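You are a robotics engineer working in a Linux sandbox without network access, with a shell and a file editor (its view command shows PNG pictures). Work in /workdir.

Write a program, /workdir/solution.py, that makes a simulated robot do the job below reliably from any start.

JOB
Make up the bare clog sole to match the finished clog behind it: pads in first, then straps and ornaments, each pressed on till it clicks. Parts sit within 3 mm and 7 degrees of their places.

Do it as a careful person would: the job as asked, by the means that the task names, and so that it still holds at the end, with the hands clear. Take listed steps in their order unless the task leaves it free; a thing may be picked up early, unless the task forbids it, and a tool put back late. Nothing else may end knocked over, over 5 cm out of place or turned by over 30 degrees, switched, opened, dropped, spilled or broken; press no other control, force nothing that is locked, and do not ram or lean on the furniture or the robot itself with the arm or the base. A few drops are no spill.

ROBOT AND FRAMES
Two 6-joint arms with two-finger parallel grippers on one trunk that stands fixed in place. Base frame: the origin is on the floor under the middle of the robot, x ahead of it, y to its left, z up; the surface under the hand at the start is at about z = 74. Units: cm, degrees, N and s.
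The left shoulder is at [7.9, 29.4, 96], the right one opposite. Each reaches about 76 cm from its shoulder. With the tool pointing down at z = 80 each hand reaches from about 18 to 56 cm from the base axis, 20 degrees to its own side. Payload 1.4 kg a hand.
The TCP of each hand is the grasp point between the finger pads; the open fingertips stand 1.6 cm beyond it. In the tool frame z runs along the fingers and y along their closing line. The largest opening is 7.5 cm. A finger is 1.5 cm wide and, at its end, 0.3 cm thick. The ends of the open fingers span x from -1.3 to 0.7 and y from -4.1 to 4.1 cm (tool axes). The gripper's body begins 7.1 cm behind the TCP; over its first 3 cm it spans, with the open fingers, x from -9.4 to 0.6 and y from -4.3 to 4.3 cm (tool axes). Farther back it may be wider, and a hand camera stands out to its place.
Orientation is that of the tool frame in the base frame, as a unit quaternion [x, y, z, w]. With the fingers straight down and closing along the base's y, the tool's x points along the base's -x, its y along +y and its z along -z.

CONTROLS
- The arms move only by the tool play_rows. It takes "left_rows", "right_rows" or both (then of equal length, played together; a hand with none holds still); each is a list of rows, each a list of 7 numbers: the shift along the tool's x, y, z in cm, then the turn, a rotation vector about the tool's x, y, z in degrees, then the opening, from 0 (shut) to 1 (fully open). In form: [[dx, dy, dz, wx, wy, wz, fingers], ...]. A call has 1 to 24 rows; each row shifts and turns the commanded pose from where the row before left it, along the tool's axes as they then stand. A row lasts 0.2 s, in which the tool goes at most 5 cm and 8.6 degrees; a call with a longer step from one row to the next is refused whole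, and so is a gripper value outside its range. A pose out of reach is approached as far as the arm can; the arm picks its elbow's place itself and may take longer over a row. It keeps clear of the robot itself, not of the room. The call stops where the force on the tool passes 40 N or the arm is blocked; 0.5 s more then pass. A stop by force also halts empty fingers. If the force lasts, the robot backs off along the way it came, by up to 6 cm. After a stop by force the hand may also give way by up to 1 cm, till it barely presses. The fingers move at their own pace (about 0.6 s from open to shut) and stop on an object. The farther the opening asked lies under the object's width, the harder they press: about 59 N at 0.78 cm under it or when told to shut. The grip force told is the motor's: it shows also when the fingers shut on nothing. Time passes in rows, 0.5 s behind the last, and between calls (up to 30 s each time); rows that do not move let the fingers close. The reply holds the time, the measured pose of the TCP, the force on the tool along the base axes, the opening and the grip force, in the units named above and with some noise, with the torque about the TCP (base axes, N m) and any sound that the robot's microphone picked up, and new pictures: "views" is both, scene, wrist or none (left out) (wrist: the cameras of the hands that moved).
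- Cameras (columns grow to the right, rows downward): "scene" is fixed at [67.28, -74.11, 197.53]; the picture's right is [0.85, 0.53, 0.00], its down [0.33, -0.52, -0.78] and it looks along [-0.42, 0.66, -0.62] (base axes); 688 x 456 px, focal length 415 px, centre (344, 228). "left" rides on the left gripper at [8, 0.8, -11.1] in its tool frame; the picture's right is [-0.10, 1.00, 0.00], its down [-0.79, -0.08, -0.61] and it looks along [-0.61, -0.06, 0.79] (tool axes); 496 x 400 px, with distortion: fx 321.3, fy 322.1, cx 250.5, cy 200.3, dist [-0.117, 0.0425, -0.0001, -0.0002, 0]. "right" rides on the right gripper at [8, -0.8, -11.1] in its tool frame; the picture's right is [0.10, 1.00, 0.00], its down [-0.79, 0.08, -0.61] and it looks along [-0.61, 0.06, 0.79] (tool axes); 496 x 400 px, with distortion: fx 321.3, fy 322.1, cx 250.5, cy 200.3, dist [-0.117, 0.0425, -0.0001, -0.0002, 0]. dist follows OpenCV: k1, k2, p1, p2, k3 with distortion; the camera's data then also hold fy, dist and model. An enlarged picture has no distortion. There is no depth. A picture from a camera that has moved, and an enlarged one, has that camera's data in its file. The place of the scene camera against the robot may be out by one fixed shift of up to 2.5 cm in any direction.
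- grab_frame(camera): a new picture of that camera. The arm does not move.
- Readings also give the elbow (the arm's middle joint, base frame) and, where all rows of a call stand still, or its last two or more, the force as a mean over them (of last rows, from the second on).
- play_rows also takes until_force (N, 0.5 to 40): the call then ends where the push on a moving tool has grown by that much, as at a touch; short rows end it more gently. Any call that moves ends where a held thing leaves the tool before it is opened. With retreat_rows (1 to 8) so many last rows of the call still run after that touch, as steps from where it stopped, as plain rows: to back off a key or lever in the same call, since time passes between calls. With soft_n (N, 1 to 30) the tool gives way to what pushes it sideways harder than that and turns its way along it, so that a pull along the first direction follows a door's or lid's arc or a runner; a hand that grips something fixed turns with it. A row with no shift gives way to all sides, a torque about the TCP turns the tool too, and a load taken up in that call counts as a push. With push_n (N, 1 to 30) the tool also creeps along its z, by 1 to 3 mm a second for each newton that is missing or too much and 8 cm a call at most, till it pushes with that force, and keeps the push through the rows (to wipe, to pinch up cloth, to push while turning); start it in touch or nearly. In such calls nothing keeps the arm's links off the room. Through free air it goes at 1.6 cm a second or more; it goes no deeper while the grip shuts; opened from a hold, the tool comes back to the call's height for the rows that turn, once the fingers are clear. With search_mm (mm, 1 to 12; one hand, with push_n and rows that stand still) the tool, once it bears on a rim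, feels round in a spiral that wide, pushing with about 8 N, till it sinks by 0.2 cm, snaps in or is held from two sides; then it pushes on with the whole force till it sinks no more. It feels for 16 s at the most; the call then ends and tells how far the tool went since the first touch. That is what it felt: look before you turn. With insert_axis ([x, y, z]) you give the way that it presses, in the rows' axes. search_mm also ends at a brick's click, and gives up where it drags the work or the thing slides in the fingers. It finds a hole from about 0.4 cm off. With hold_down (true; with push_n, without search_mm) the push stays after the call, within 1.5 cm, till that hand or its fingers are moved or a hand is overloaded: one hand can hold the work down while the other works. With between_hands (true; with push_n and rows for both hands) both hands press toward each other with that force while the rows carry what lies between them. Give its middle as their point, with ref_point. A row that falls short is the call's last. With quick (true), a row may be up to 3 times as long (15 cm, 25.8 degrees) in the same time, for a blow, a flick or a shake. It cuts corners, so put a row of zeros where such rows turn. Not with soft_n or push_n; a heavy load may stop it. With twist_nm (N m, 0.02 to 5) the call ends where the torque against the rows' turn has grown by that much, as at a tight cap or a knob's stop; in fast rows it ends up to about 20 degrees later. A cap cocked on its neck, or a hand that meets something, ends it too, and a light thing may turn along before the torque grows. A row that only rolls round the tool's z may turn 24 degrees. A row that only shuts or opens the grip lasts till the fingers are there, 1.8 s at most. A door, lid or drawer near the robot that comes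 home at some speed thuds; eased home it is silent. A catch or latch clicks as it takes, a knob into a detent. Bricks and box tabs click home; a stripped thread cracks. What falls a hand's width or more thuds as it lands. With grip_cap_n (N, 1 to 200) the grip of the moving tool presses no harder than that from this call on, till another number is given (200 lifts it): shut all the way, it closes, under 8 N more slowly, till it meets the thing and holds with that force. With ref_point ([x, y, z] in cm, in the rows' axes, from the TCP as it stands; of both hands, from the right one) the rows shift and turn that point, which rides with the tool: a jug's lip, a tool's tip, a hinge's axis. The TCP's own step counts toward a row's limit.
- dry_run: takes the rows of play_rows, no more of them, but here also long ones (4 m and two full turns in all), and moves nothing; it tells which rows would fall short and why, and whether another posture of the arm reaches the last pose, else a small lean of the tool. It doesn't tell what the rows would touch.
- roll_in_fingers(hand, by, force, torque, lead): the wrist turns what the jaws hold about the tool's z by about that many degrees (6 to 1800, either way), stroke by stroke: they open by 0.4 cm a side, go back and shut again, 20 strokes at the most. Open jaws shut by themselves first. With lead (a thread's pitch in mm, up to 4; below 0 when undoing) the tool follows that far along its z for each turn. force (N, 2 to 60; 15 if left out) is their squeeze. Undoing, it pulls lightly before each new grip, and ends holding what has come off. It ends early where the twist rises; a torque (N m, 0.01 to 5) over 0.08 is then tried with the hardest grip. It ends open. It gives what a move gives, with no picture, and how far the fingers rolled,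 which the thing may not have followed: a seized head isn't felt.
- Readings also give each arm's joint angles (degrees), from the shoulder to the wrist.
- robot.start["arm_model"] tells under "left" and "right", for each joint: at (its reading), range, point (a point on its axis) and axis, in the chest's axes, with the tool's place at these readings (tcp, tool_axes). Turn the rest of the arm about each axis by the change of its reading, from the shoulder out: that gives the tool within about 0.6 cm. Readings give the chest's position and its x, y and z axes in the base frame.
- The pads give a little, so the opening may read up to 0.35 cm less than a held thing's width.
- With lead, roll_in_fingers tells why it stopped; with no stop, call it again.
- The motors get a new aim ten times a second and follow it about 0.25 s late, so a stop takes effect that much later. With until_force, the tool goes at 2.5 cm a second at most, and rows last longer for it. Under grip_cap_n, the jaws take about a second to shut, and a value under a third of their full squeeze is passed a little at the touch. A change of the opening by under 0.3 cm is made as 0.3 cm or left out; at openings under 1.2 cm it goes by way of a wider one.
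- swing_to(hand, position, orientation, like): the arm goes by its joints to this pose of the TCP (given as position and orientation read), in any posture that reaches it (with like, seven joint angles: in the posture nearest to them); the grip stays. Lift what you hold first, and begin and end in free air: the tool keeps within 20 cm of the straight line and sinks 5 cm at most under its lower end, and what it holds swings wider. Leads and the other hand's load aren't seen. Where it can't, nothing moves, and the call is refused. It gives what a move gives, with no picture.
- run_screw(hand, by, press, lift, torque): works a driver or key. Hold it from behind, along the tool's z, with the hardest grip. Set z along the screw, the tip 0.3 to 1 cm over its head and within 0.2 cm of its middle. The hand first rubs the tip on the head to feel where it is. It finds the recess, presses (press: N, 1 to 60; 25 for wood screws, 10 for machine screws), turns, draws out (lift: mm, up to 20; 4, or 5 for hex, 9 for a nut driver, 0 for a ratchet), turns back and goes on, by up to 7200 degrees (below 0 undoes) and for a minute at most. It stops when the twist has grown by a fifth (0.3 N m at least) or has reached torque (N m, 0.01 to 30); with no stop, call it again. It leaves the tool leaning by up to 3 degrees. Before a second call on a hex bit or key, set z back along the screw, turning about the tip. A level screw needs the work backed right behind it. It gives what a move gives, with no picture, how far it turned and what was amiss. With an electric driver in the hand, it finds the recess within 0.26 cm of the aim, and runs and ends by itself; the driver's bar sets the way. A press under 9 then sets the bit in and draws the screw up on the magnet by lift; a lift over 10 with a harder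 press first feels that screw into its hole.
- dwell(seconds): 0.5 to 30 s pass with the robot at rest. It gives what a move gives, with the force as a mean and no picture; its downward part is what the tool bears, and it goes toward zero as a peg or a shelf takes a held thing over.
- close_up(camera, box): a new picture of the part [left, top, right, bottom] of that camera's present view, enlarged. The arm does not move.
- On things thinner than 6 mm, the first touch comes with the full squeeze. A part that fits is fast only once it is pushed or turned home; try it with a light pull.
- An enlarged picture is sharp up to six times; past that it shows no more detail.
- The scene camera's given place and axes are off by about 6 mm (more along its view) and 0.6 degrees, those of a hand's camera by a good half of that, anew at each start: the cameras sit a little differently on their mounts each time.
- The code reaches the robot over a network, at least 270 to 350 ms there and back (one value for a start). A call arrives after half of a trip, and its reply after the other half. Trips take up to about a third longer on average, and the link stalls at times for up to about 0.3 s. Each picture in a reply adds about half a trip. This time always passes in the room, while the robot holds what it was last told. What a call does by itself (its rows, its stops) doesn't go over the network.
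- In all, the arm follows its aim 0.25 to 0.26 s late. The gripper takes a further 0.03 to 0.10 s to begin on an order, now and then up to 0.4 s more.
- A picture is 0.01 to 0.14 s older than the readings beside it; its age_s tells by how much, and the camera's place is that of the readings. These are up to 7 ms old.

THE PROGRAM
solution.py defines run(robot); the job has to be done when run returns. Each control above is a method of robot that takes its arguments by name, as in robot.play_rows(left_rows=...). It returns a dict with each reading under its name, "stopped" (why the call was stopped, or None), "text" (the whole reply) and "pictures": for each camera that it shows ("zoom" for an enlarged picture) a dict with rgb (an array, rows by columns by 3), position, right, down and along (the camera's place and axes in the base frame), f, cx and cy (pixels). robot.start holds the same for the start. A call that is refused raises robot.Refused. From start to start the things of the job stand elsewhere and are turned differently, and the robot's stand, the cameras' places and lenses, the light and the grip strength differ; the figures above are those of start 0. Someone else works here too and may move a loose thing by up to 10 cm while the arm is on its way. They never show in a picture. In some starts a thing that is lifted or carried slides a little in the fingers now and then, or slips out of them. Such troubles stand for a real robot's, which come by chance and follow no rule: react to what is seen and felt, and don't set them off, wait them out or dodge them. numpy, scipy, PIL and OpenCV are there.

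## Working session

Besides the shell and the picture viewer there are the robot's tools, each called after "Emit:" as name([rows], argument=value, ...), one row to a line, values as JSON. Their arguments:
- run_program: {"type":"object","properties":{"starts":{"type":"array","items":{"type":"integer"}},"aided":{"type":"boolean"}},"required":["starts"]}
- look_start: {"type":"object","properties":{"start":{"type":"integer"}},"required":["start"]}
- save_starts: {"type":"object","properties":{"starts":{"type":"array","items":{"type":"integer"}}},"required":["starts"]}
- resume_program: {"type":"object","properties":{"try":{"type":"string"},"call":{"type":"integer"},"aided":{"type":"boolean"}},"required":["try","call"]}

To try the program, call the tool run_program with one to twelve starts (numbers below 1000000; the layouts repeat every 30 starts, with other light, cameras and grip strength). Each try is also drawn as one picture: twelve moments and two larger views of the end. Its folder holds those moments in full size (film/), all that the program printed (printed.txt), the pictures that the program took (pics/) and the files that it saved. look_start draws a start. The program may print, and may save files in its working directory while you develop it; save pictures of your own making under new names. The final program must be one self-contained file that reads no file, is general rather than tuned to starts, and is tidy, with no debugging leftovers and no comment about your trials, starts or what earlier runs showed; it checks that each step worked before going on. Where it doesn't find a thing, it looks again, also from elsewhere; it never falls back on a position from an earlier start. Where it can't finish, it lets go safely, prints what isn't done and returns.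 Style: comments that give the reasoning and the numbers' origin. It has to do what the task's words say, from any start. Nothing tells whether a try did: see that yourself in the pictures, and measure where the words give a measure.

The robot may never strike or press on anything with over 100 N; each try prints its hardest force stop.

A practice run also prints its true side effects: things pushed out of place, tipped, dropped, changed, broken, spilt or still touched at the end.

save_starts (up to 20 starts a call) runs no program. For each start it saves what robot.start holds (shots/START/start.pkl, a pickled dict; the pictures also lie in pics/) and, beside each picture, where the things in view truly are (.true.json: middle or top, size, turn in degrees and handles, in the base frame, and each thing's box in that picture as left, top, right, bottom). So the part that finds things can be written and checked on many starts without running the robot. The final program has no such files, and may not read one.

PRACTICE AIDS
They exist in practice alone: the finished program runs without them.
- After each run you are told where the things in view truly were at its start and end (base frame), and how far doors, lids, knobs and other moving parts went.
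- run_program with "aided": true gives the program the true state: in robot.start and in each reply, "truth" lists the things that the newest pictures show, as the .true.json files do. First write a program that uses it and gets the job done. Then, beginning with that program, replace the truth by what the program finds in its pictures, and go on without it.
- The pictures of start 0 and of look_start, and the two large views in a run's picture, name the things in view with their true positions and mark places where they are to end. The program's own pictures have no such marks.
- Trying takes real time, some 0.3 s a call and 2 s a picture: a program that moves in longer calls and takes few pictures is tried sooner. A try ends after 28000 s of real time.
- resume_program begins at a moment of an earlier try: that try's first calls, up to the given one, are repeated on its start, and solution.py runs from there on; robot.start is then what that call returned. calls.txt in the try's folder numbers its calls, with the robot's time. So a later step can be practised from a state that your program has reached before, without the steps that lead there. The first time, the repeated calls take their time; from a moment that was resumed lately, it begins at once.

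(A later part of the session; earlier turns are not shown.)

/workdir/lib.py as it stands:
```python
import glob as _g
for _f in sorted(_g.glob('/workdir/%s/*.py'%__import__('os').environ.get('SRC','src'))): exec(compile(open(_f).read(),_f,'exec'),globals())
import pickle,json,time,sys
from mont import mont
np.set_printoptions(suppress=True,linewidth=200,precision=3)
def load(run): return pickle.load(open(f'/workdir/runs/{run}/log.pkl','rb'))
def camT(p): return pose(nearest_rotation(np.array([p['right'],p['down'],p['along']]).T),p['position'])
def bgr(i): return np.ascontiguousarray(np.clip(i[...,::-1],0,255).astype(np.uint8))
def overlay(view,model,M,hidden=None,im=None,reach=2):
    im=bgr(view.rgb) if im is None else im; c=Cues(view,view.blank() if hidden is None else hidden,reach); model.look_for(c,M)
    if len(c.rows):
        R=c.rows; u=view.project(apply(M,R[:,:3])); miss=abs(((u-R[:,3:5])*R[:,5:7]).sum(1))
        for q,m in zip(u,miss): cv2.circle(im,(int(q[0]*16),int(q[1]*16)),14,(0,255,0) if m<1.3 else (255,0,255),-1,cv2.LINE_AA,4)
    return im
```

```bash
cd /workdir && ls && wc -l src/*.py && diff -r src src_054 && cat build.sh && cat replay.py
```

```text
__pycache__
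ba.pkl
build.sh
cal.pkl
dev.py
devlib.py
dryrows.pkl
e.py
e1.py
ed.py
exp.py
hooks.py
j.pkl
j4.pkl
k.pkl
kin.py
lead.pkl
lib.py
mont.py
orn.pkl
pics
probe.py
raw.py
replay.py
runs
shots
sight
sm.sh
solution.py
solution_036.py
src
src_021
src_024
src_026
src_028
src_030
src_033
src_034
src_036
src_048
src_049
src_050
src_053
src_054
start0
straps.pkl
t1.py
t10.py
t11.py
t12.py
t13.py
t14.py
t15.py
t16.py
t17.py
t18.py
t19.py
t2.py
t20.py
t21.py
t22.py
t23.py
t24.py
t25.py
t26.py
t27.py
t28.py
t29.py
t3.py
t30.py
t31.py
t32.py
t33.py
t34.py
t35.py
t36.py
t37.py
t38.py
t39.py
t4.py
t40.py
t41.py
t42.py
t43.py
t44.py
t45.py
t46.py
t47.py
t48.py
t49.py
t5.py
t50.py
t51.py
t52.py
t53.py
t54.py
t55.py
t56.py
t57.py
t58.py
t59.py
t6.py
t60.py
t61.py
t62.py
t63.py
t64.py
t65.py
t66.py
t67.py
t68.py
t69.py
t7.py
t70.py
t71.py
t72.py
t73.py
t74.py
t75.py
t76.py
t77.py
t78.py
t8.py
t80.py
t81.py
t82.py
t83.py
t84.py
t85.py
t86.py
t87.py
t88.py
t89.py
t9.py
t90.py
t91.py
t92.py
t93.py
t94.py
t95.py
t96.py
t97.py
t98.py
tab.py
tp.py
tp2.py
tp3.py
tp4.py
tr.py
u.py
v
x1.py
x10.py
x11.py
x12.py
x2.py
x20.py
x21.py
x22.py
x3.py
x4.py
x5.py
x6.py
   123 src/a_base.py
   260 src/b_vision.py
   250 src/c_models.py
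   425 src/d_arm.py
   148 src/e_find.py
   340 src/f_plan.py
   265 src/g_survey.py
   424 src/h_job.py
  2235 total
#!/bin/sh
# ./build.sh -> final program ; ./build.sh dev -> with logging harness
cd /workdir
if [ "$1" = dev ]; then cat src/*.py dev.py hooks.py > solution.py; else cat src/*.py > solution.py; fi
python3 -m py_compile solution.py
"""python3 replay.py RUN  : run the current src offline on the recorded replies; import for DEV.fits / show()"""
exec(open('/workdir/lib.py').read())
for _f in('dev.py','hooks.py'): exec(compile(open('/workdir/'+_f).read(),_f,'exec'),globals())
class End(BaseException): pass
def dec(r): return {**r,'pictures':{k:{**p,'rgb':cv2.imdecode(p['rgb'],1)} for k,p in r['pictures'].items()}}
class Fake:
    class Refused(Exception): pass
    def __init__(s,run,upto): s.R=pickle.load(open(f'/workdir/runs/{run}/replies.pkl','rb')); s.start=dec(s.R[0][2]); s.i=0; s.upto=upto
    def __getattr__(s,name):
        def call(**kw):
            s.i+=1
            if s.i>=len(s.R) or s.i>s.upto: raise End
            if s.R[s.i][0]!=name: print('DIVERGED at',s.i,name,s.R[s.i][0]); raise End
            return dec(s.R[s.i][2])
        return call
def replay(r,upto=1e9):
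    DEV.replay=True
    try: run(Fake(r,upto))
    except End: pass
def show(calls,out='v/a.png',cols=3,scale=1,best=True):
    ims=[];labs=[]
    for n in calls:
        F=[f for f in DEV.fits if f[0]==n]
        if not F:
            ims.append(bgr(list(DEV.replies[n][2]['pictures'].values())[0]['rgb']));labs.append(n);continue
        im=bgr(F[0][2].view.rgb); by={}
        for f in F:
            k=id(f[1]) if best else id(f)
            if k not in by or f[3].count>=by[k][3].count*.9: by[k]=f
        for _,thing,shot,f,hid in by.values(): overlay(shot.view,thing,f.pose,hid,im)
        ims.append(im); labs.append('%d '%n+' '.join('%.2f'%f[3].score for f in by.values()))
    cv2.imwrite(out,mont(ims,cols,scale,labs))
if __name__=='__main__':
    calls=[int(c) for c in sys.argv[2:]]
    if calls:
        import io,contextlib
        with contextlib.redirect_stdout(io.StringIO()): replay(sys.argv[1],max(calls))
        show(calls)
    else: replay(sys.argv[1])
```

```bash
cd /workdir && cat src/g_survey.py
```

```text
# ----------------------------------------------------------------------------- getting about and looking


class Survey:
    """Moves the hands through free air, and finds out with their cameras where everything is."""

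    # Spots to look at, each seen with about 15 cm around it: first the middle of the mat, then its margins.
    SPOTS = [(44, 12), (30, 8), (58, 10), (56, 34), (42, 36), (28, 34), (28, -12), (42, -12), (56, -12),
             (68, -10), (56, -28), (40, -30), (24, -26), (20, 0), (20, 22), (24, 46), (42, 50), (60, 48),
             (70, 36), (68, 22), (66, 2)]

    def __init__(self, robot):
        self.arms = Arm(robot, "left"), Arm(robot, "right")
        self.bench = Bench()
        self.busy = list(self.arms)      # the arms that aren't parked
        self.sole_in_doubt, self.vain_searches = True, 0

    def gaps(self, arm, q, opening=None):
        """How far the hand and its load would be from the known things, and above the ceiling."""
        balls = Fingers(max(arm.opening, opening or 0, arm.gap)).balls
        if arm.part:
            balls = np.vstack([balls, moved_balls(arm.held, part_balls(arm.part))])
        balls = moved_balls(arm.tool(q), balls)
        return self.bench.clearance(balls, arm.part), (balls[:, 2] - balls[:, 3]).min() - self.bench.ceiling

    def way_up(self, arm, q, opening=None):
        """Angles that lead from these to above the ceiling.

        Backing out along the fingers keeps their place in the camera's view; where something is in the
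        way of that, the hand goes straight up. Rather than stretch the elbow, it raises the shoulder.
        """
        path = [q]
        while len(path) < 20:
            q = path[-1]
            tool, (gap, over) = arm.tool(q), self.gaps(arm, q, opening)
            if over > 1 and gap > 1.5:
                break
            ways = [arm.solve(goal, q, 1.0) for goal in (tool @ shift(z=-2), shift(z=2) @ tool)]
            ways = [way for way in ways if way is not None and arm.bend(way) > min(arm.bend(q), 30)]
            ways.append(q - (0, 2.5, 0, 0, 0, 0))
            path.append(max(ways, key=lambda way: min(self.gaps(arm, way, opening)[0], 1.5)))
        return path

    def go(self, arm, path, opening=None):
        arm.follow(path, opening)
        if arm.stopped:
            raise Setback("the arm was stopped on its way")

    def travel(self, arm, goal, opening=None):
        """Rise and go to these angles by the joints, with the shoulder raised as far as is needed to clear all."""
        rise = self.way_up(arm, arm.q)
        if len(rise) > 1:
            self.go(arm, rise[1:])
        routes = [(arm.q - up, goal - up) for up in np.outer((0, 3, 6, 10, 15, 22), (0, 1, 0, 0, 0, 0))]
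        # Close to the shoulder there is no room to raise it: there the hand goes round, 32 cm out and 22 up.
        routes += [(np.r_[arm.q[0], 10, 90, 80, 90, roll], np.r_[goal[0], 10, 90, 80, 90, goal[5]])
                   for roll in (arm.q[5], goal[5])]
        best = (-np.inf, None)
        for route in routes:
            path = []
            for a, b in zip((arm.q, *route), (*route, goal)):
                way = difference(arm.tool(b), arm.tool(a))
                count = int(np.ceil(max(np.linalg.norm(way[:3]) / 3, np.abs(b - a).max() / 6.5)))
                path += [a + (b - a) * (i + 1) / count for i in range(count)]
            room = min(min(np.subtract(self.gaps(arm, q, opening), (1, 0))) - 5 * (not arm.allows(q, 0))
                       for q in path + [goal])
            best = max(best, (room, path), key=lambda option: option[0])
            if room > 0:
                break
        self.go(arm, best[1] + [goal], opening)

    def use(self, arm):
        """Only one arm is over the work at a time; the other waits beside its shoulder, 22 cm up."""
        for other in self.busy:
            if other is not arm:
                self.travel(other, other.solve(shift(26, 1.37 * other.points[0, 1], BENCH_Z + 23) @ DOWN))
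        self.busy = [arm] if arm else []

    def look(self, arm, point, distance, yaw=0, tilt=0, roll=0):
        """A picture with the point a little above the fingertips, from as near the wished angles as can be."""
        for _, more, lean_more, scale in sorted((abs(a) / 2 + abs(b) + 60 * abs(c - 1), a, b, c) for a in (0, -25, 25)
                                                for b in range(-24, 57, 8) for c in (1, 0.85, 1.2, 1.45)):
            tool = turn(z=arm.bearing(point)) @ turn(y=-tilt - lean_more) @ turn(x=roll) @ turn(z=yaw + more) @ DOWN
            tool = shift(*(point - apply(tool @ arm.mount, scale * distance * unit(np.array([0, -0.3, 1]))))) @ tool
            q = arm.solve(tool)
            if q is not None and tilt + lean_more < 45 and min(self.gaps(arm, q)) > 2:
                self.use(arm)
                self.travel(arm, q, None if arm.part else 0.5)
                shot = arm.shoot()
                self.bench.note_mat(shot)
                return shot
        return None

    def look_at(self, point, distance, yaw=0):
        """As look, with the nearer arm if it can."""
        for arm in sorted(self.arms, key=lambda arm: np.linalg.norm(arm.points[0] - point) - 8 * (arm in self.busy)):
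            shot = self.look(arm, point, distance, yaw)
            if shot:
                return shot
        return None

    def shots(self, spots, z=BENCH_Z):
        """Pictures of these spots. After each search in vain they are taken from another side."""
        distance, yaw = ((32, 0), (27, 45), (27, -45))[self.vain_searches % 3]
        for spot in spots:
            shot = self.look_at(np.array([*spot, z]), distance, yaw)
            if shot:
                yield shot

    def not_found(self, name):
        self.vain_searches += 1
        return Setback(f"{name} is nowhere to be seen")

    def find_sole(self):
        sole = self.bench.sole
        spots = ([] if sole.pose is None else [sole.pose[:2, 3]]) + self.SPOTS
        for shot in self.shots(spots, BENCH_Z + SOLE_HEIGHT):
            fit = search_sole(sole, shot)
            if fit:
                self.sole_in_doubt = False
                return sole.put(fit.place)
        raise self.not_found("the sole")

    def calibrate(self):
        """Show each camera its own fingers and the sole from seven sides."""
        sole, sightings, finger_fits = self.bench.sole, [], []
        for arm in sorted(self.arms, key=lambda arm: arm not in self.busy):
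            for yaw, tilt, roll, distance in ((0, 0, 0, 28), (50, 10, 0, 28), (75, 25, 12, 28), (10, 30, 20, 36),
                                              (-10, 30, -20, 28), (-75, 20, -12, 28), (-45, 0, 0, 34)):
                shot = self.look(arm, sole.pose[:3, 3], distance, yaw, tilt, roll)
                fit = shot and fit_near(sole, shot, sole.pose, (2, 1.5, 3, 4), (24, 16, 10, 6, 4, 3, 2))
                if shot and fit.score < 0.8:
                    fit = search_sole(sole, shot)
                if fit:
                    sightings.append((shot, fit))
                    sole.put(fit.place)
            finger_fits += [(arm, fit) for fit in self.see_fingers(arm)]
        if min(sum(shot.arm is arm for shot, _ in sightings) for arm in self.arms) < 4 or len(finger_fits) < 2:
            raise Setback("too few of the pictures could be made out")
        place, miss = calibrate(self.arms, sightings, finger_fits)
        sole.put(place)
        if miss > 0.6:      # the wrist's sag, which changes with its posture, leaves up to 0.4
            raise Setback("the pictures don't agree")
        return True

    def see_fingers(self, arm):
        """Fits of the fingers' outline. Wide open, their distance apart also tells how far away they are."""
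        arm.set_fingers(FULL_OPENING)
        shot = arm.shoot()
        tool, spread = inv(arm.mount), (0.4, 0.4, 0.4, 0.3, 0.3, 0.3)
        fit = Fit(shot.fingers, [(shot.view, shot.view.blank(), np.eye(4))], tool, tool, spread, (14, 10, 6, 4, 3, 2))
        if fit.score < 0.6:
            return []
        zoom = arm.zoom(shot, arm.tool()[:3, 3], 11)
        return [Fit(zoom.fingers, [(zoom.view, zoom.view.blank(), np.eye(4))], tool, tool, spread, (4, 3, 2), fit.pose)]

    def close_up(self, shot, part, place):
        points = part.solid.points
        return shot.arm.zoom(shot, apply(place, points.mean(0)), 1.6 * np.ptp(points, axis=0).max() + 3)

    def confirm(self, part, shot, place):
        """Refit a likely part in an enlarged picture; gives its pose if it fits well, and better than the other pad."""
        zoom, others = self.close_up(shot, part, place), self.bench.in_front(part, place, shot)
        rivals = [pad for pad in self.bench.pads if isinstance(part, Pad) and pad is not part and not pad.seated]
        if isinstance(part, Ornament) and part.handled:
            fits = [fit_any_way_up(part, zoom, place, others)]
        else:
            fits = [fit_part(kind, zoom, place, *CLOSE_FIT, others) for kind in [part] + rivals]
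        return fits[0].place if fits[0].merit > 0.45 and fits[0].merit >= max(fit.merit for fit in fits) else None

    def find_pattern(self, clog):
        """Find the finished clog behind the sole, by way of its red or its blue strap."""
        x, y = self.bench.sole.pose[:2, 3]
        top = BENCH_Z + RISER[2] + SOLE_HEIGHT
        for shot in self.shots([(max(x + 18, 60) + a, y + b) for a in (0, 8, -8) for b in (0, -12, 12)], top):
            guesses = [fit.place @ turn(z=spin) @ inv(strap.seat) for strap in clog.parts[-2:] for spin in (0, 180)
                       for fit in search_part(strap, shot, top - strap.depth)[:1] if lean(fit.place) < 45]
            fits = [fit_near(clog, shot, guess, (1, 0.3, 1, 6), (12, 8, 6, 4, 3, 2)) for guess in guesses]
            fit = max(fits, key=lambda fit: fit.count, default=None)
            if fit and fit.score > 0.45 and fit.count > 50:
                return clog.put(fit.place)
        raise self.not_found("the finished clog")

    def read_pattern(self):
        """Read off which strap of the finished clog carries the flower, and how that is turned."""
        bench = self.bench
        pads, straps, (*_, flower) = make_parts()
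        clog, half = Sole(pads + straps), np.array(RISER) / 2
        for part in clog.parts:
            part.seated = part.done = True
        self.find_pattern(clog)
        bench.pattern = [Block(clog.pose, (-half[0], -half[1], -RISER[2] - SOLE_HEIGHT), (half[0], half[1], 0)),
                         Block(clog.pose, (-0.5, -4.5, 0), (10.2, 4.5, 6.4))]
        bench.ceiling = BENCH_Z + CLOG_HEIGHT
        for distance, yaw in ((24, 0), (30, 30), (30, -30), (38, 0)):
            crown = apply(straps[1].pose, (0, 0, straps[1].height + 1))
            shot = self.look_at(crown, distance, yaw)
            if shot:
                clog.put(fit_near(clog, shot, clog.pose, (1, 0.5, 1, 3), (14, 10, 6, 4, 3, 2)).place)
                zoom = shot.arm.zoom(shot, crown, 13)
                fits = [(fit_part(flower, zoom, strap.pose @ shift(z=strap.height) @ turn(z=spin), (0.5, 0.4, 1, 15),
                                  (20, 12, 8, 5, 3, 2)), i)
                        for i, strap in enumerate(straps) for spin in (0, 15, 30, 45)]
                fit, chosen = max(fits, key=lambda pair: pair[0].merit)
                if fit.merit > 0.4 and fit.shown > 0.9:
                    break
        else:
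            raise Setback("the finished clog's ornaments can't be made out")
        *brass, flower = bench.ornaments
        for i, strap in enumerate(bench.straps):
            ornament = flower if i == chosen else brass.pop()
            ornament.strap, ornament.seat = strap, strap.seat @ shift(z=strap.height + 0.06)
        # From this far the turn reads to about 3 degrees, so the nearest round angle is taken.
        flower.seat = flower.seat @ turn(z=round(wrap(heading(inv(clog.pose) @ fit.place), 60), -1))
        return True

    def missing(self):
        held = [arm.part for arm in self.arms]
        bench = self.bench      # the big parts come first, since they carry brass too
        return [part for part in bench.straps + bench.pads + bench.ornaments if part.pose is None and part not in held]

    def scan(self, shot):
        """Look in a picture for the parts whose place isn't known."""
        bench, sole = self.bench, self.bench.sole
        for part in self.missing():
            fits = search_part(part, shot, BENCH_Z, bench.known())[:3]
            if part.handled:
                floor = sole.pose[2, 3] - isinstance(part, Pad) * part.depth / 2
                higher = search_part(part, shot, floor, bench.known(sole))
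                fits = [fit for fit in higher if sole.bears(fit.place)][:2] + fits
            for fit in fits:
                part.pose = self.confirm(part, shot, fit.place)
                if part.pose is not None:
                    break

    def has_gone(self, thing, colour, shot):
        """Whether a picture shows the place of a thing, but hardly any of its colour there or within 8 pixels."""
        seen = inv(shot.camera) @ thing.pose
        points = apply(seen, thing.solid.points)
        if points[:, 2].min() < 6 or shot.view.holds(shot.view.project(points)).mean() < 0.7:
            return False
        drawn = thing.solid.paint(shot.view, seen, shot.view.blank())
        shown = drawn & (1 - shot.hidden(self.bench.in_front(thing, thing.pose, shot)))
        near = cv2.dilate(shown, np.ones((17, 17))) & (likeness(colour, shot.view.rgb) > 0.5)
        return shown.sum() > 0.6 * drawn.sum() and near.sum() < 0.15 * shown.sum()

    def update(self, shot):
        """Someone may have moved things: forget those that a picture shows to be gone, and look for them in it."""
        for part in self.bench.loose():
            if part.pose is not None and self.has_gone(part, part.colour, shot):
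                part.lose(part.pose[:3, 3])
        self.scan(shot)

    def find_parts(self, wanted):
        """Look for the missing parts, first where they were last. Only `wanted` has to be found."""
        spots = [part.last for part in self.missing() if part.last is not None]
        shots = self.shots(spots + self.SPOTS * (wanted.pose is None))
        while self.missing() and (shot := next(shots, None)):
            self.scan(shot)
        for part in self.missing():
            part.last = None
        if wanted.pose is None:
            raise self.not_found("it")
```

```bash
cd /workdir && cat src/h_job.py
```

```text
# ----------------------------------------------------------------------------- the job


class Job(Survey):
    """Takes the parts one by one and presses them home."""

    def __init__(self, robot):
        super().__init__(robot)
        self.planner, self.refused = Planner(self.arms, self.bench), robot.Refused

    def way_down(self, arm, tool, opening=None):
        """Angles that lead from above the ceiling to HOVER above a pose of the tool."""
        q = arm.solve(shift(z=HOVER) @ tool, margin=1.0)
        if q is None:
            raise Setback("it is out of reach")
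        return self.way_up(arm, q, opening)[::-1]

    def approach(self, arm, tool, opening=None):
        """Go to where the way down to a pose begins, and check from there that all is as it was."""
        top = self.way_down(arm, tool, opening)[0]
        self.use(arm)
        self.travel(arm, top, opening)
        shot = arm.shoot()
        self.update(shot)
        return shot

    def descend(self, arm, part, place, grasp):
        if self.planner.cost(arm, part, place, grasp, slack=True) == np.inf:
            raise Setback("the way down is no longer free")
        way = self.way_down(arm, place @ grasp.tool)
        self.go(arm, way[1:] or way)
        return arm.shoot()

    def sight(self, part, shot, expected):
        """Refit a loose part. If it has been moved, the plan for it is void."""
        if part.pose is not None:
            others = self.bench.in_front(part, part.pose, shot)
            fit = fit_part(part, shot, part.pose, (0.7, 0.15, 0.5, 6), (14, 10, 6, 4, 3, 2), others)
            if fit.shown < 0.4:      # hidden from here, so the look before has to do
                return
            part.pose = self.confirm(part, shot, fit.place) if fit.merit > 0.2 else None
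            if part.pose is None and fit.score > 0.85:      # the hand's shadow may spoil its colour, not its outline
                part.pose = fit.place
        if part.pose is None:
            part.lose(expected[:3, 3])
            self.scan(shot)
        if part.pose is None or np.linalg.norm((part.pose - expected)[:3, 3]) > 2:
            raise Setback("it was not where it had been seen")
        if lean(inv(expected) @ part.pose) > 45:
            raise Setback("it lay another way round than it had seemed to")
        # Found afresh, it may have come out turned by a like-looking angle.
        spin = heading(inv(part.pose) @ expected)
        part.pose = level(part.pose) @ turn(z=spin - (0 if part.symmetry == 30 else wrap(spin, part.symmetry)))

    def see_sole(self, shot, spread=(1, 0.3, 0.7, 3), reaches=(20, 14, 10, 6, 4, 3, 2), without=()):
        sole = self.bench.sole
        fit = fit_near(sole, shot, sole.pose, spread, reaches, [(part, part.pose) for part in without])
        if fit.score < 0.6:
            raise Setback("the sole was not where it had been seen")
        sole.put(fit.place)

    def see_held(self, arm, shot, slide, pivot):
        """Refit the part in the fingers. They fix it across their faces; along those it may slide and turn.

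        An ornament is too small to show its distance, so its height stays as it was felt while that fits.
        """
        part, tool = arm.part, inv(arm.mount)
        zoom = self.close_up(shot, part, arm.tool() @ arm.held)
        zoom.part = shot.part = None
        guess, axes = tool @ arm.held, tool @ turn(y=np.degrees(np.arctan2(arm.held[0, 2], arm.held[2, 2])))
        spread = (slide, 0.05, 0.005 if isinstance(part, Ornament) else slide, 0.5, pivot, 0.7)
        fit = Fit(part, [zoom.sight()], guess, axes, spread, (12, 8, 5, 3, 2))
        if fit.score < 0.75:
            slid = (0.6, 0.1, 0.6, 1, 10, 2)
            starts = [Fit(part, [shot.sight()], guess, axes, slid, (10, 6, 4, 3),
                          tool @ shift(z=1) @ turn(y=angle) @ shift(z=-1) @ arm.held).pose
                      for angle in (0, -7, 7, -16, 16)]
            other = max((Fit(part, [zoom.sight()], guess, axes, slid, (8, 5, 3, 2), start) for start in starts),
                        key=lambda fit: fit.count)
            fit = other if other.count > 1.3 * fit.count else fit
        if fit.score < 0.3:
            raise Setback("it can't be made out in the fingers")
        shot.part = part
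        shot.held = arm.held = arm.mount @ fit.pose
        if isinstance(part, Ornament) and np.linalg.norm((fit.pose - guess)[:3, 3]) > max(3 * slide, 0.3):
            raise Setback("it has slid in the fingers, so its height there isn't known")
        return fit

    def feel_height(self, arm, part, grasp):
        """A flat part is held by its top 4 to 6 mm. To get that right, the fingertips touch what it lies on."""
        arm.glide(shift(z=0.2) @ part.pose @ grasp.tool)
        touched, felt = arm.touch_down(2), Fingers.lowest(arm.tool())[2] - self.bench.in_recess(part) * part.depth / 2
        if not touched or abs(felt - part.lowest(part.pose)) > 0.65:
            self.give_up(arm, part, grasp, "the fingers didn't come down beside it")
        part.pose[2, 3] += felt - part.lowest(part.pose)

    def give_up(self, arm, part, grasp, trouble):
        part.lose(arm.tool()[:3, 3])
        self.let_go(arm, grasp.opening)
        raise Setback(trouble)

    def come_over(self, part, move):
        """Come down to just above a loose part, looking at it twice on the way."""
        arm, grasp, planned = move.arm, move.grasp, part.pose
        arm.clicked = False
        self.sight(part, self.approach(arm, planned @ grasp.tool, grasp.opening), planned)
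        self.sight(part, self.descend(arm, part, part.pose, grasp), part.pose)

    def touch(self, arm, part, grasp):
        arm.glide(shift(z=0.8) @ part.pose @ grasp.tool)
        arm.clicked = False
        if not arm.touch_down(1.6):
            raise Setback("the fingertips didn't meet it")

    def drag(self, part, move):
        """The fingertips grip a part better than the mat does. A command 0.6 cm too low keeps some 5 N on it."""
        arm = move.arm
        self.come_over(part, move)
        self.touch(arm, part, move.grasp)
        way = shift(*(move.to - part.pose)[:2, 3], -0.6)
        part.lose(move.to[:3, 3])
        arm.glide(way @ arm.tool(), 0.5, fine=False)
        arm.glide(shift(z=HOVER) @ arm.tool())

    def pick(self, part, move):
        arm, grasp = move.arm, move.grasp
        self.come_over(part, move)
        if isinstance(part, Strap):
            arm.glide(part.pose @ grasp.tool)
        else:
            self.feel_height(arm, part, grasp)
        if not arm.settle_at(part.pose @ grasp.tool):
            self.give_up(arm, part, grasp, "the fingers didn't come to rest beside it")
        arm.set_fingers(0)
        part.handled = True
        # The pads give, so the gap reads up to 0.35 less than the width held.
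        if not max(grasp.width - 0.45, 0.15) < arm.gap < grasp.width + 0.25:
            self.give_up(arm, part, grasp, "the fingers didn't shut on it as they should")
        arm.part, arm.held, arm.grip_gap = part, grasp.centred(inv(arm.tool()) @ part.pose), arm.gap
        place, part.pose = part.pose, None
        if self.bench.sole.bears(place):
            self.lift_off(arm, grasp)
        arm.glide(shift(z=HOVER) @ place @ grasp.tool)
        if move.kind == "seat" or not isinstance(part, Ornament):      # seen far aslant, its fit would only mislead
            self.see_held(arm, arm.shoot(), 0.15, 2)

    def lift_off(self, arm, grasp):
        """Lift the held part a little off the sole. If it is wedged, the sole comes along; then it is left in."""
        sole = self.bench.sole
        self.see_sole(arm.shoot())
        arm.glide(shift(z=1.3) @ arm.tool(), 0.3)
        fit = fit_near(sole, arm.shoot(), sole.pose, (0.3, 0.15, 0.4, 1), (8, 6, 4, 3, 2))
        if fit.score < 0.6 or fit.place[2, 3] - sole.pose[2, 3] > 0.35:
            arm.clicked = False
            if arm.touch_down(2):
                self.leave_in_sole(arm, grasp)
            raise Setback("the sole moved when it was lifted off")

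    def leave_in_sole(self, arm, grasp):
        part, sole = arm.part, self.bench.sole
        part.seated = True
        sole.put(sole.pose)
        self.let_go(arm, grasp.opening)
        part.done = arm.clicked
        if arm.popped:      # as an ornament's catch takes, it can pull the strap up out of that one's own
            getattr(part, "strap", part).done = False

    def let_go(self, arm, opening):
        arm.relax()
        arm.part, tool = None, arm.tool()
        arm.set_fingers(opening)
        sprung = difference(tool, arm.tool())[:2]
        if np.linalg.norm(sprung) > 0.6:      # only from where it stood is the way out known to be free
            arm.glide(shift(*sprung) @ arm.tool())
        arm.glide(arm.tool() @ shift(z=-BACK_OUT))

    def put_down(self, move):
        arm, part = move.arm, move.arm.part
        grasp = Grasp(inv(arm.held), arm.gap)
        self.approach(arm, move.to @ grasp.tool)
        if self.bench.clearance(moved_balls(move.to, part_balls(part))) < 1:
            raise Setback("the spot for it is no longer free")
        self.descend(arm, part, move.to, grasp)
        arm.glide(shift(z=0.8) @ move.to @ grasp.tool)
        arm.clicked = False
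        arm.touch_down(2)
        part.pose = level(arm.tool() @ arm.held)
        part.pose[2, 3] += BENCH_Z - part.lowest(part.pose)
        self.let_go(arm, grasp.opening)

    def offset(self, arm, seat):
        """The held part's pose from its seat, as a step."""
        return unstep(inv(self.bench.sole.pose @ seat) @ arm.tool() @ arm.held)

    def feel_in(self, arm, seat):
        """Steer the part over its hole, bearing on the rim with about 3 N; tells whether it sank in."""
        part, sole, touches, resting = arm.part, self.bench.sole, 0, 0
        for i in range(60):
            if i % 5 == 0 and not arm.clicked:
                shot = arm.shoot()
                self.see_held(arm, shot, 0.05, 0.7)
                self.see_sole(shot, (0.15, 0.1, 0.3, 0.5), (6, 4, 3, 2))
            off = self.offset(arm, seat)
            sunk = part.depth - off[2]
            # Heights are known to 0.15 cm only, so half the depth will do if it stays there. A pad can
            # jam aslant at that depth, so it is worked for longer.
            resting = resting + 1 if sunk > part.caught / 2 else 0
            if sunk > part.caught or resting > (18 if isinstance(part, Pad) else 6) or arm.clicked:
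                return True
            touching = arm.load > (0.6 if sunk > -0.2 else 1.2) * TOUCH
            touches += touching
            if touching and touches > 2 and sunk < -0.08 and isinstance(part, Ornament):
                # It bears on the stud, so it hangs lower in the fingers than it seemed to.
                tool, held = arm.tool(), arm.tool() @ arm.held
                arm.held = inv(tool) @ slid_to_height(held, apply(tool, arm.mount[:3, 3]), held[2, 3] + 0.5 * sunk)
            # It may already hang in the chamfer, held by friction. Steering on would then only wind the
            # command up: a part that slides freely never holds a joint back by as much as 3 degrees.
            if touching and touches % 10 == 0 or arm.strain > 3:
                arm.press(apply(arm.tool(), arm.held[:3, 3]), 6)
                continue
            # If it doesn't find the hole where the pictures put it, it tries in a widening spiral.
            aside = turn(z=35 * touches)[:2, 0] * np.clip(0.012 * (touches - 4), 0, 0.25)
            if not touching:
                off[2] = off[2] - 0.3 if np.linalg.norm(off[:2] - aside) < 0.2 else part.depth + 0.1
            arm.nudge(sole.pose @ seat @ shift(*aside, off[2]) @ inv(arm.held), 0.6 * (TOUCH - arm.load) * touching)
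        return False

    def push_in(self, arm, seat):
        """Find the hole and press. A strap that needs more force can be let go there; an ornament might fall off."""
        part, arm.clicked, arm.popped = arm.part, False, False
        if not self.feel_in(arm, seat):
            raise Setback("it didn't go into its hole")
        arm.touch_down(part.depth)
        if not isinstance(part, Pad):
            arm.press(apply(arm.tool(), arm.held[:3, 3]), 30)
        if isinstance(part, Ornament) and not arm.clicked:
            raise Setback("it didn't click")

    def seat(self, move):
        arm, part, sole = move.arm, move.arm.part, self.bench.sole

        def above(height):
            return sole.pose @ move.to @ shift(z=part.depth + height)

        shot = self.approach(arm, above(0) @ inv(arm.held))
        self.see_held(arm, shot, 0.1, 1.5)
        self.see_sole(shot)
        shot = self.descend(arm, part, above(0), Grasp(inv(arm.held), arm.gap))
        self.see_sole(shot, (0.3, 0.15, 0.4, 1), (10, 6, 4, 3, 2))
        arm.glide(above(0.4) @ inv(arm.held))
        try:
            self.push_in(arm, move.to)
        except Setback:
            if arm.part:
                self.lift_off(arm, move.grasp)
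            raise
        self.leave_in_sole(arm, move.grasp)

    def gauge(self, *parts):
        """Seated parts' poses in their seats' frames, or None if not near. Two views tell height from place."""
        sole, sights = self.bench.sole, [[] for _ in parts]
        middle = np.mean([apply(part.seat, (0, 0, part.height)) for part in parts], 0)
        for yaw in ((50, -50), (75, -25), (25, -75))[self.vain_searches % 3]:
            shot = self.look_at(apply(sole.pose, middle), 23, yaw)
            if shot:
                self.see_sole(shot, without=parts)
                zoom = shot.arm.zoom(shot, apply(sole.pose, middle), 14)
                for part, seen in zip(parts, sights):      # a part must have no say in where its own seat is
                    fit = fit_near(sole, zoom, sole.pose, (0.2, 0.1, 0.3, 0.5), (6, 4, 3, 2), [(part, part.pose)])
                    seen.append(zoom.sight(fit.pose @ part.seat, self.bench.in_front(part, part.pose, shot)))
        return [fit_seated(part, seen) for part, seen in zip(parts, sights)]

    def set_upright(self, strap, place):
        """A strap that leans in its slots would only wedge under a push, so its crown is led back over them."""
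        crown = shift(z=strap.height)
        upright = level(place @ crown) @ inv(crown)
        for _, arm, grasp in self.planner.ways_to_hold(strap, strap.pose @ upright, Planner.TILTS)[:1]:
            self.see_sole(self.approach(arm, strap.pose @ upright @ grasp.tool, grasp.opening))
            self.see_sole(self.descend(arm, strap, strap.pose @ upright, grasp))
            arm.glide(strap.pose @ upright @ grasp.tool)
            arm.set_fingers(0)
            arm.glide(strap.pose @ shift(z=place[2, 3]) @ grasp.tool, 0.3)
            self.let_go(arm, grasp.opening)

    def press_home(self, part):
        """Press a part that sits in its hole with the shut fingertips; tells whether it is then home.

        A pad always needs this, as the fingers that hold it come to rest on the sole. Where no click
        comes, the cameras tell whether the part is down. If it leans, its high side is pressed.
        """
        top, part.seated = part.rim[0][0, 2], True
        self.bench.sole.put(self.bench.sole.pose)
        for presses in range(4):
            place, = self.gauge(part)
            if place is not None and isinstance(part, Strap) and lean(place) > 5:
                self.set_upright(part, place)
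                raise Setback("it leaned in its slots")
            if place is None or np.linalg.norm(place[:2, 3]) > 0.35 or abs(heading(place)) > 6:
                break
            high = max(apply(place, part.rim[0]), key=lambda point: point[2])
            down = high[2] - top < 0.1 + 0.06 * presses and np.linalg.norm(place[:3, 3]) < 0.25
            if down and presses and isinstance(part, Pad):
                return True
            if down and presses == 3:      # a catch holds a part back by only 0.1 cm, so it is given every chance
                print(f"The {part.name} is down, but gave no click.")
                part.risen = Part.risen
                return True
            point = apply(part.pose, (*high[:2] * min(lean(place) / 5, 0.6), top))
            ways = self.planner.for_pressing(self.planner.ways_to_touch(part, point, Planner.TILTS))
            if presses == 3 or not ways:
                break
            _, arm, grasp = ways[0]
            self.see_sole(self.approach(arm, part.pose @ grasp.tool, 0))
            self.see_sole(self.descend(arm, part, part.pose, grasp))
            self.touch(arm, part, grasp)
            arm.press(Fingers.lowest(arm.tool()), 21 if isinstance(part, Pad) else 33)
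            arm.glide(arm.tool() @ shift(z=-BACK_OUT))
            if arm.clicked:
                return True
        seat = part.pose
        part.lose(seat[:3, 3])
        if place is not None:
            part.pose = level(seat @ place)
        return False

    def free_hands(self):
        for arm in self.arms:
            if arm.part:
                self.put_down(self.planner.way_out(arm))
        return True

    def advance(self, part):
        """Make the next move with a part, from how things now are."""
        astray = part.pose is None and part.handled and self.vain_searches > 0      # it may be in its seat after all
        if not astray:
            self.find_parts(part)
        if (astray or part.seated or self.bench.in_recess(part)) and self.press_home(part):
            part.done = True
            return
        self.find_parts(part)
        move = self.planner.next_move(part)
        try:
            if move.kind == "drag":
                self.drag(part, move)
            else:
                self.pick(part, move)
                (self.seat if move.kind == "seat" else self.put_down)(move)
        except Setback:
            self.planner.failed.append((move.arm, move.arm.tool()))
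            raise

    def review(self):
        """Look whether the straps and ornaments are still home; a finger under a strap's edge can lever it out."""
        def home(part, place):      # its foot is down, and its top within the job's 3 mm
            top = np.array([0, 0, part.height])
            return place is not None and place[2, 3] < part.risen and np.linalg.norm(apply(place, top) - top) < 0.3

        parts = [part for part in self.bench.straps + self.bench.ornaments if part.done]
        for part, place in zip(parts, self.gauge(*parts)):      # what seems amiss gets a look of its own
            part.done = home(part, place) or home(part, *self.gauge(part))
        return True

    def next_part(self):
        """Low straps go before high ones, and so do their ornaments: then the fingers have most room."""
        bench = self.bench
        order = bench.pads + bench.straps + sorted(bench.ornaments, key=lambda ornament: ornament.strap.height)
        return next((part for part in order if not part.done), None)

    def work_on(self, part):
        """One attempt at a part; tells whether it is then another's turn."""
        self.free_hands()
        if isinstance(part, Ornament):
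            self.review()
        if self.next_part() is part:
            self.advance(part)
        return self.next_part() is not part

    def persist(self, name, attempt, times):
        """Repeat an attempt till it tells that it is done. A setback may shift the sole, so that is found afresh."""
        self.planner.failed, self.vain_searches = [], 0
        for _ in range(times):
            try:
                if self.sole_in_doubt:
                    self.find_sole()
                if attempt():
                    return
            except (Setback, self.refused) as trouble:
                print(f"{name}: {trouble}.")
                self.sole_in_doubt = True
            if self.vain_searches == 4:
                break
        raise Setback(f"{name} is given up")

    def make_up_clog(self):
        self.persist("The calibration", self.calibrate, 4)
        self.persist("The pattern", self.read_pattern, 4)
        self.fit_all()

    def fit_all(self):
        for _ in range(16):      # there are eight parts, and some may come loose again
            if not self.next_part():
                self.persist("The last look", self.review, 3)
            part = self.next_part()
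            if not part:
                return
            self.persist("The " + part.name, lambda: self.work_on(part), 20)

    def put_down_all(self):
        self.sole_in_doubt = False
        self.persist("Putting down", self.free_hands, 3)

    def park(self):
        self.use(None)


def run(robot):
    job = Job(robot)
    for stage in (job.make_up_clog, job.put_down_all, job.park):
        try:
            stage()
        except (Setback, robot.Refused) as trouble:
            print(f"{trouble}.")
    left = [part.name for part in job.bench.parts if not part.done]
    print("Not done: " + ", ".join(left) + "." if left else "The clog is made up.")
```

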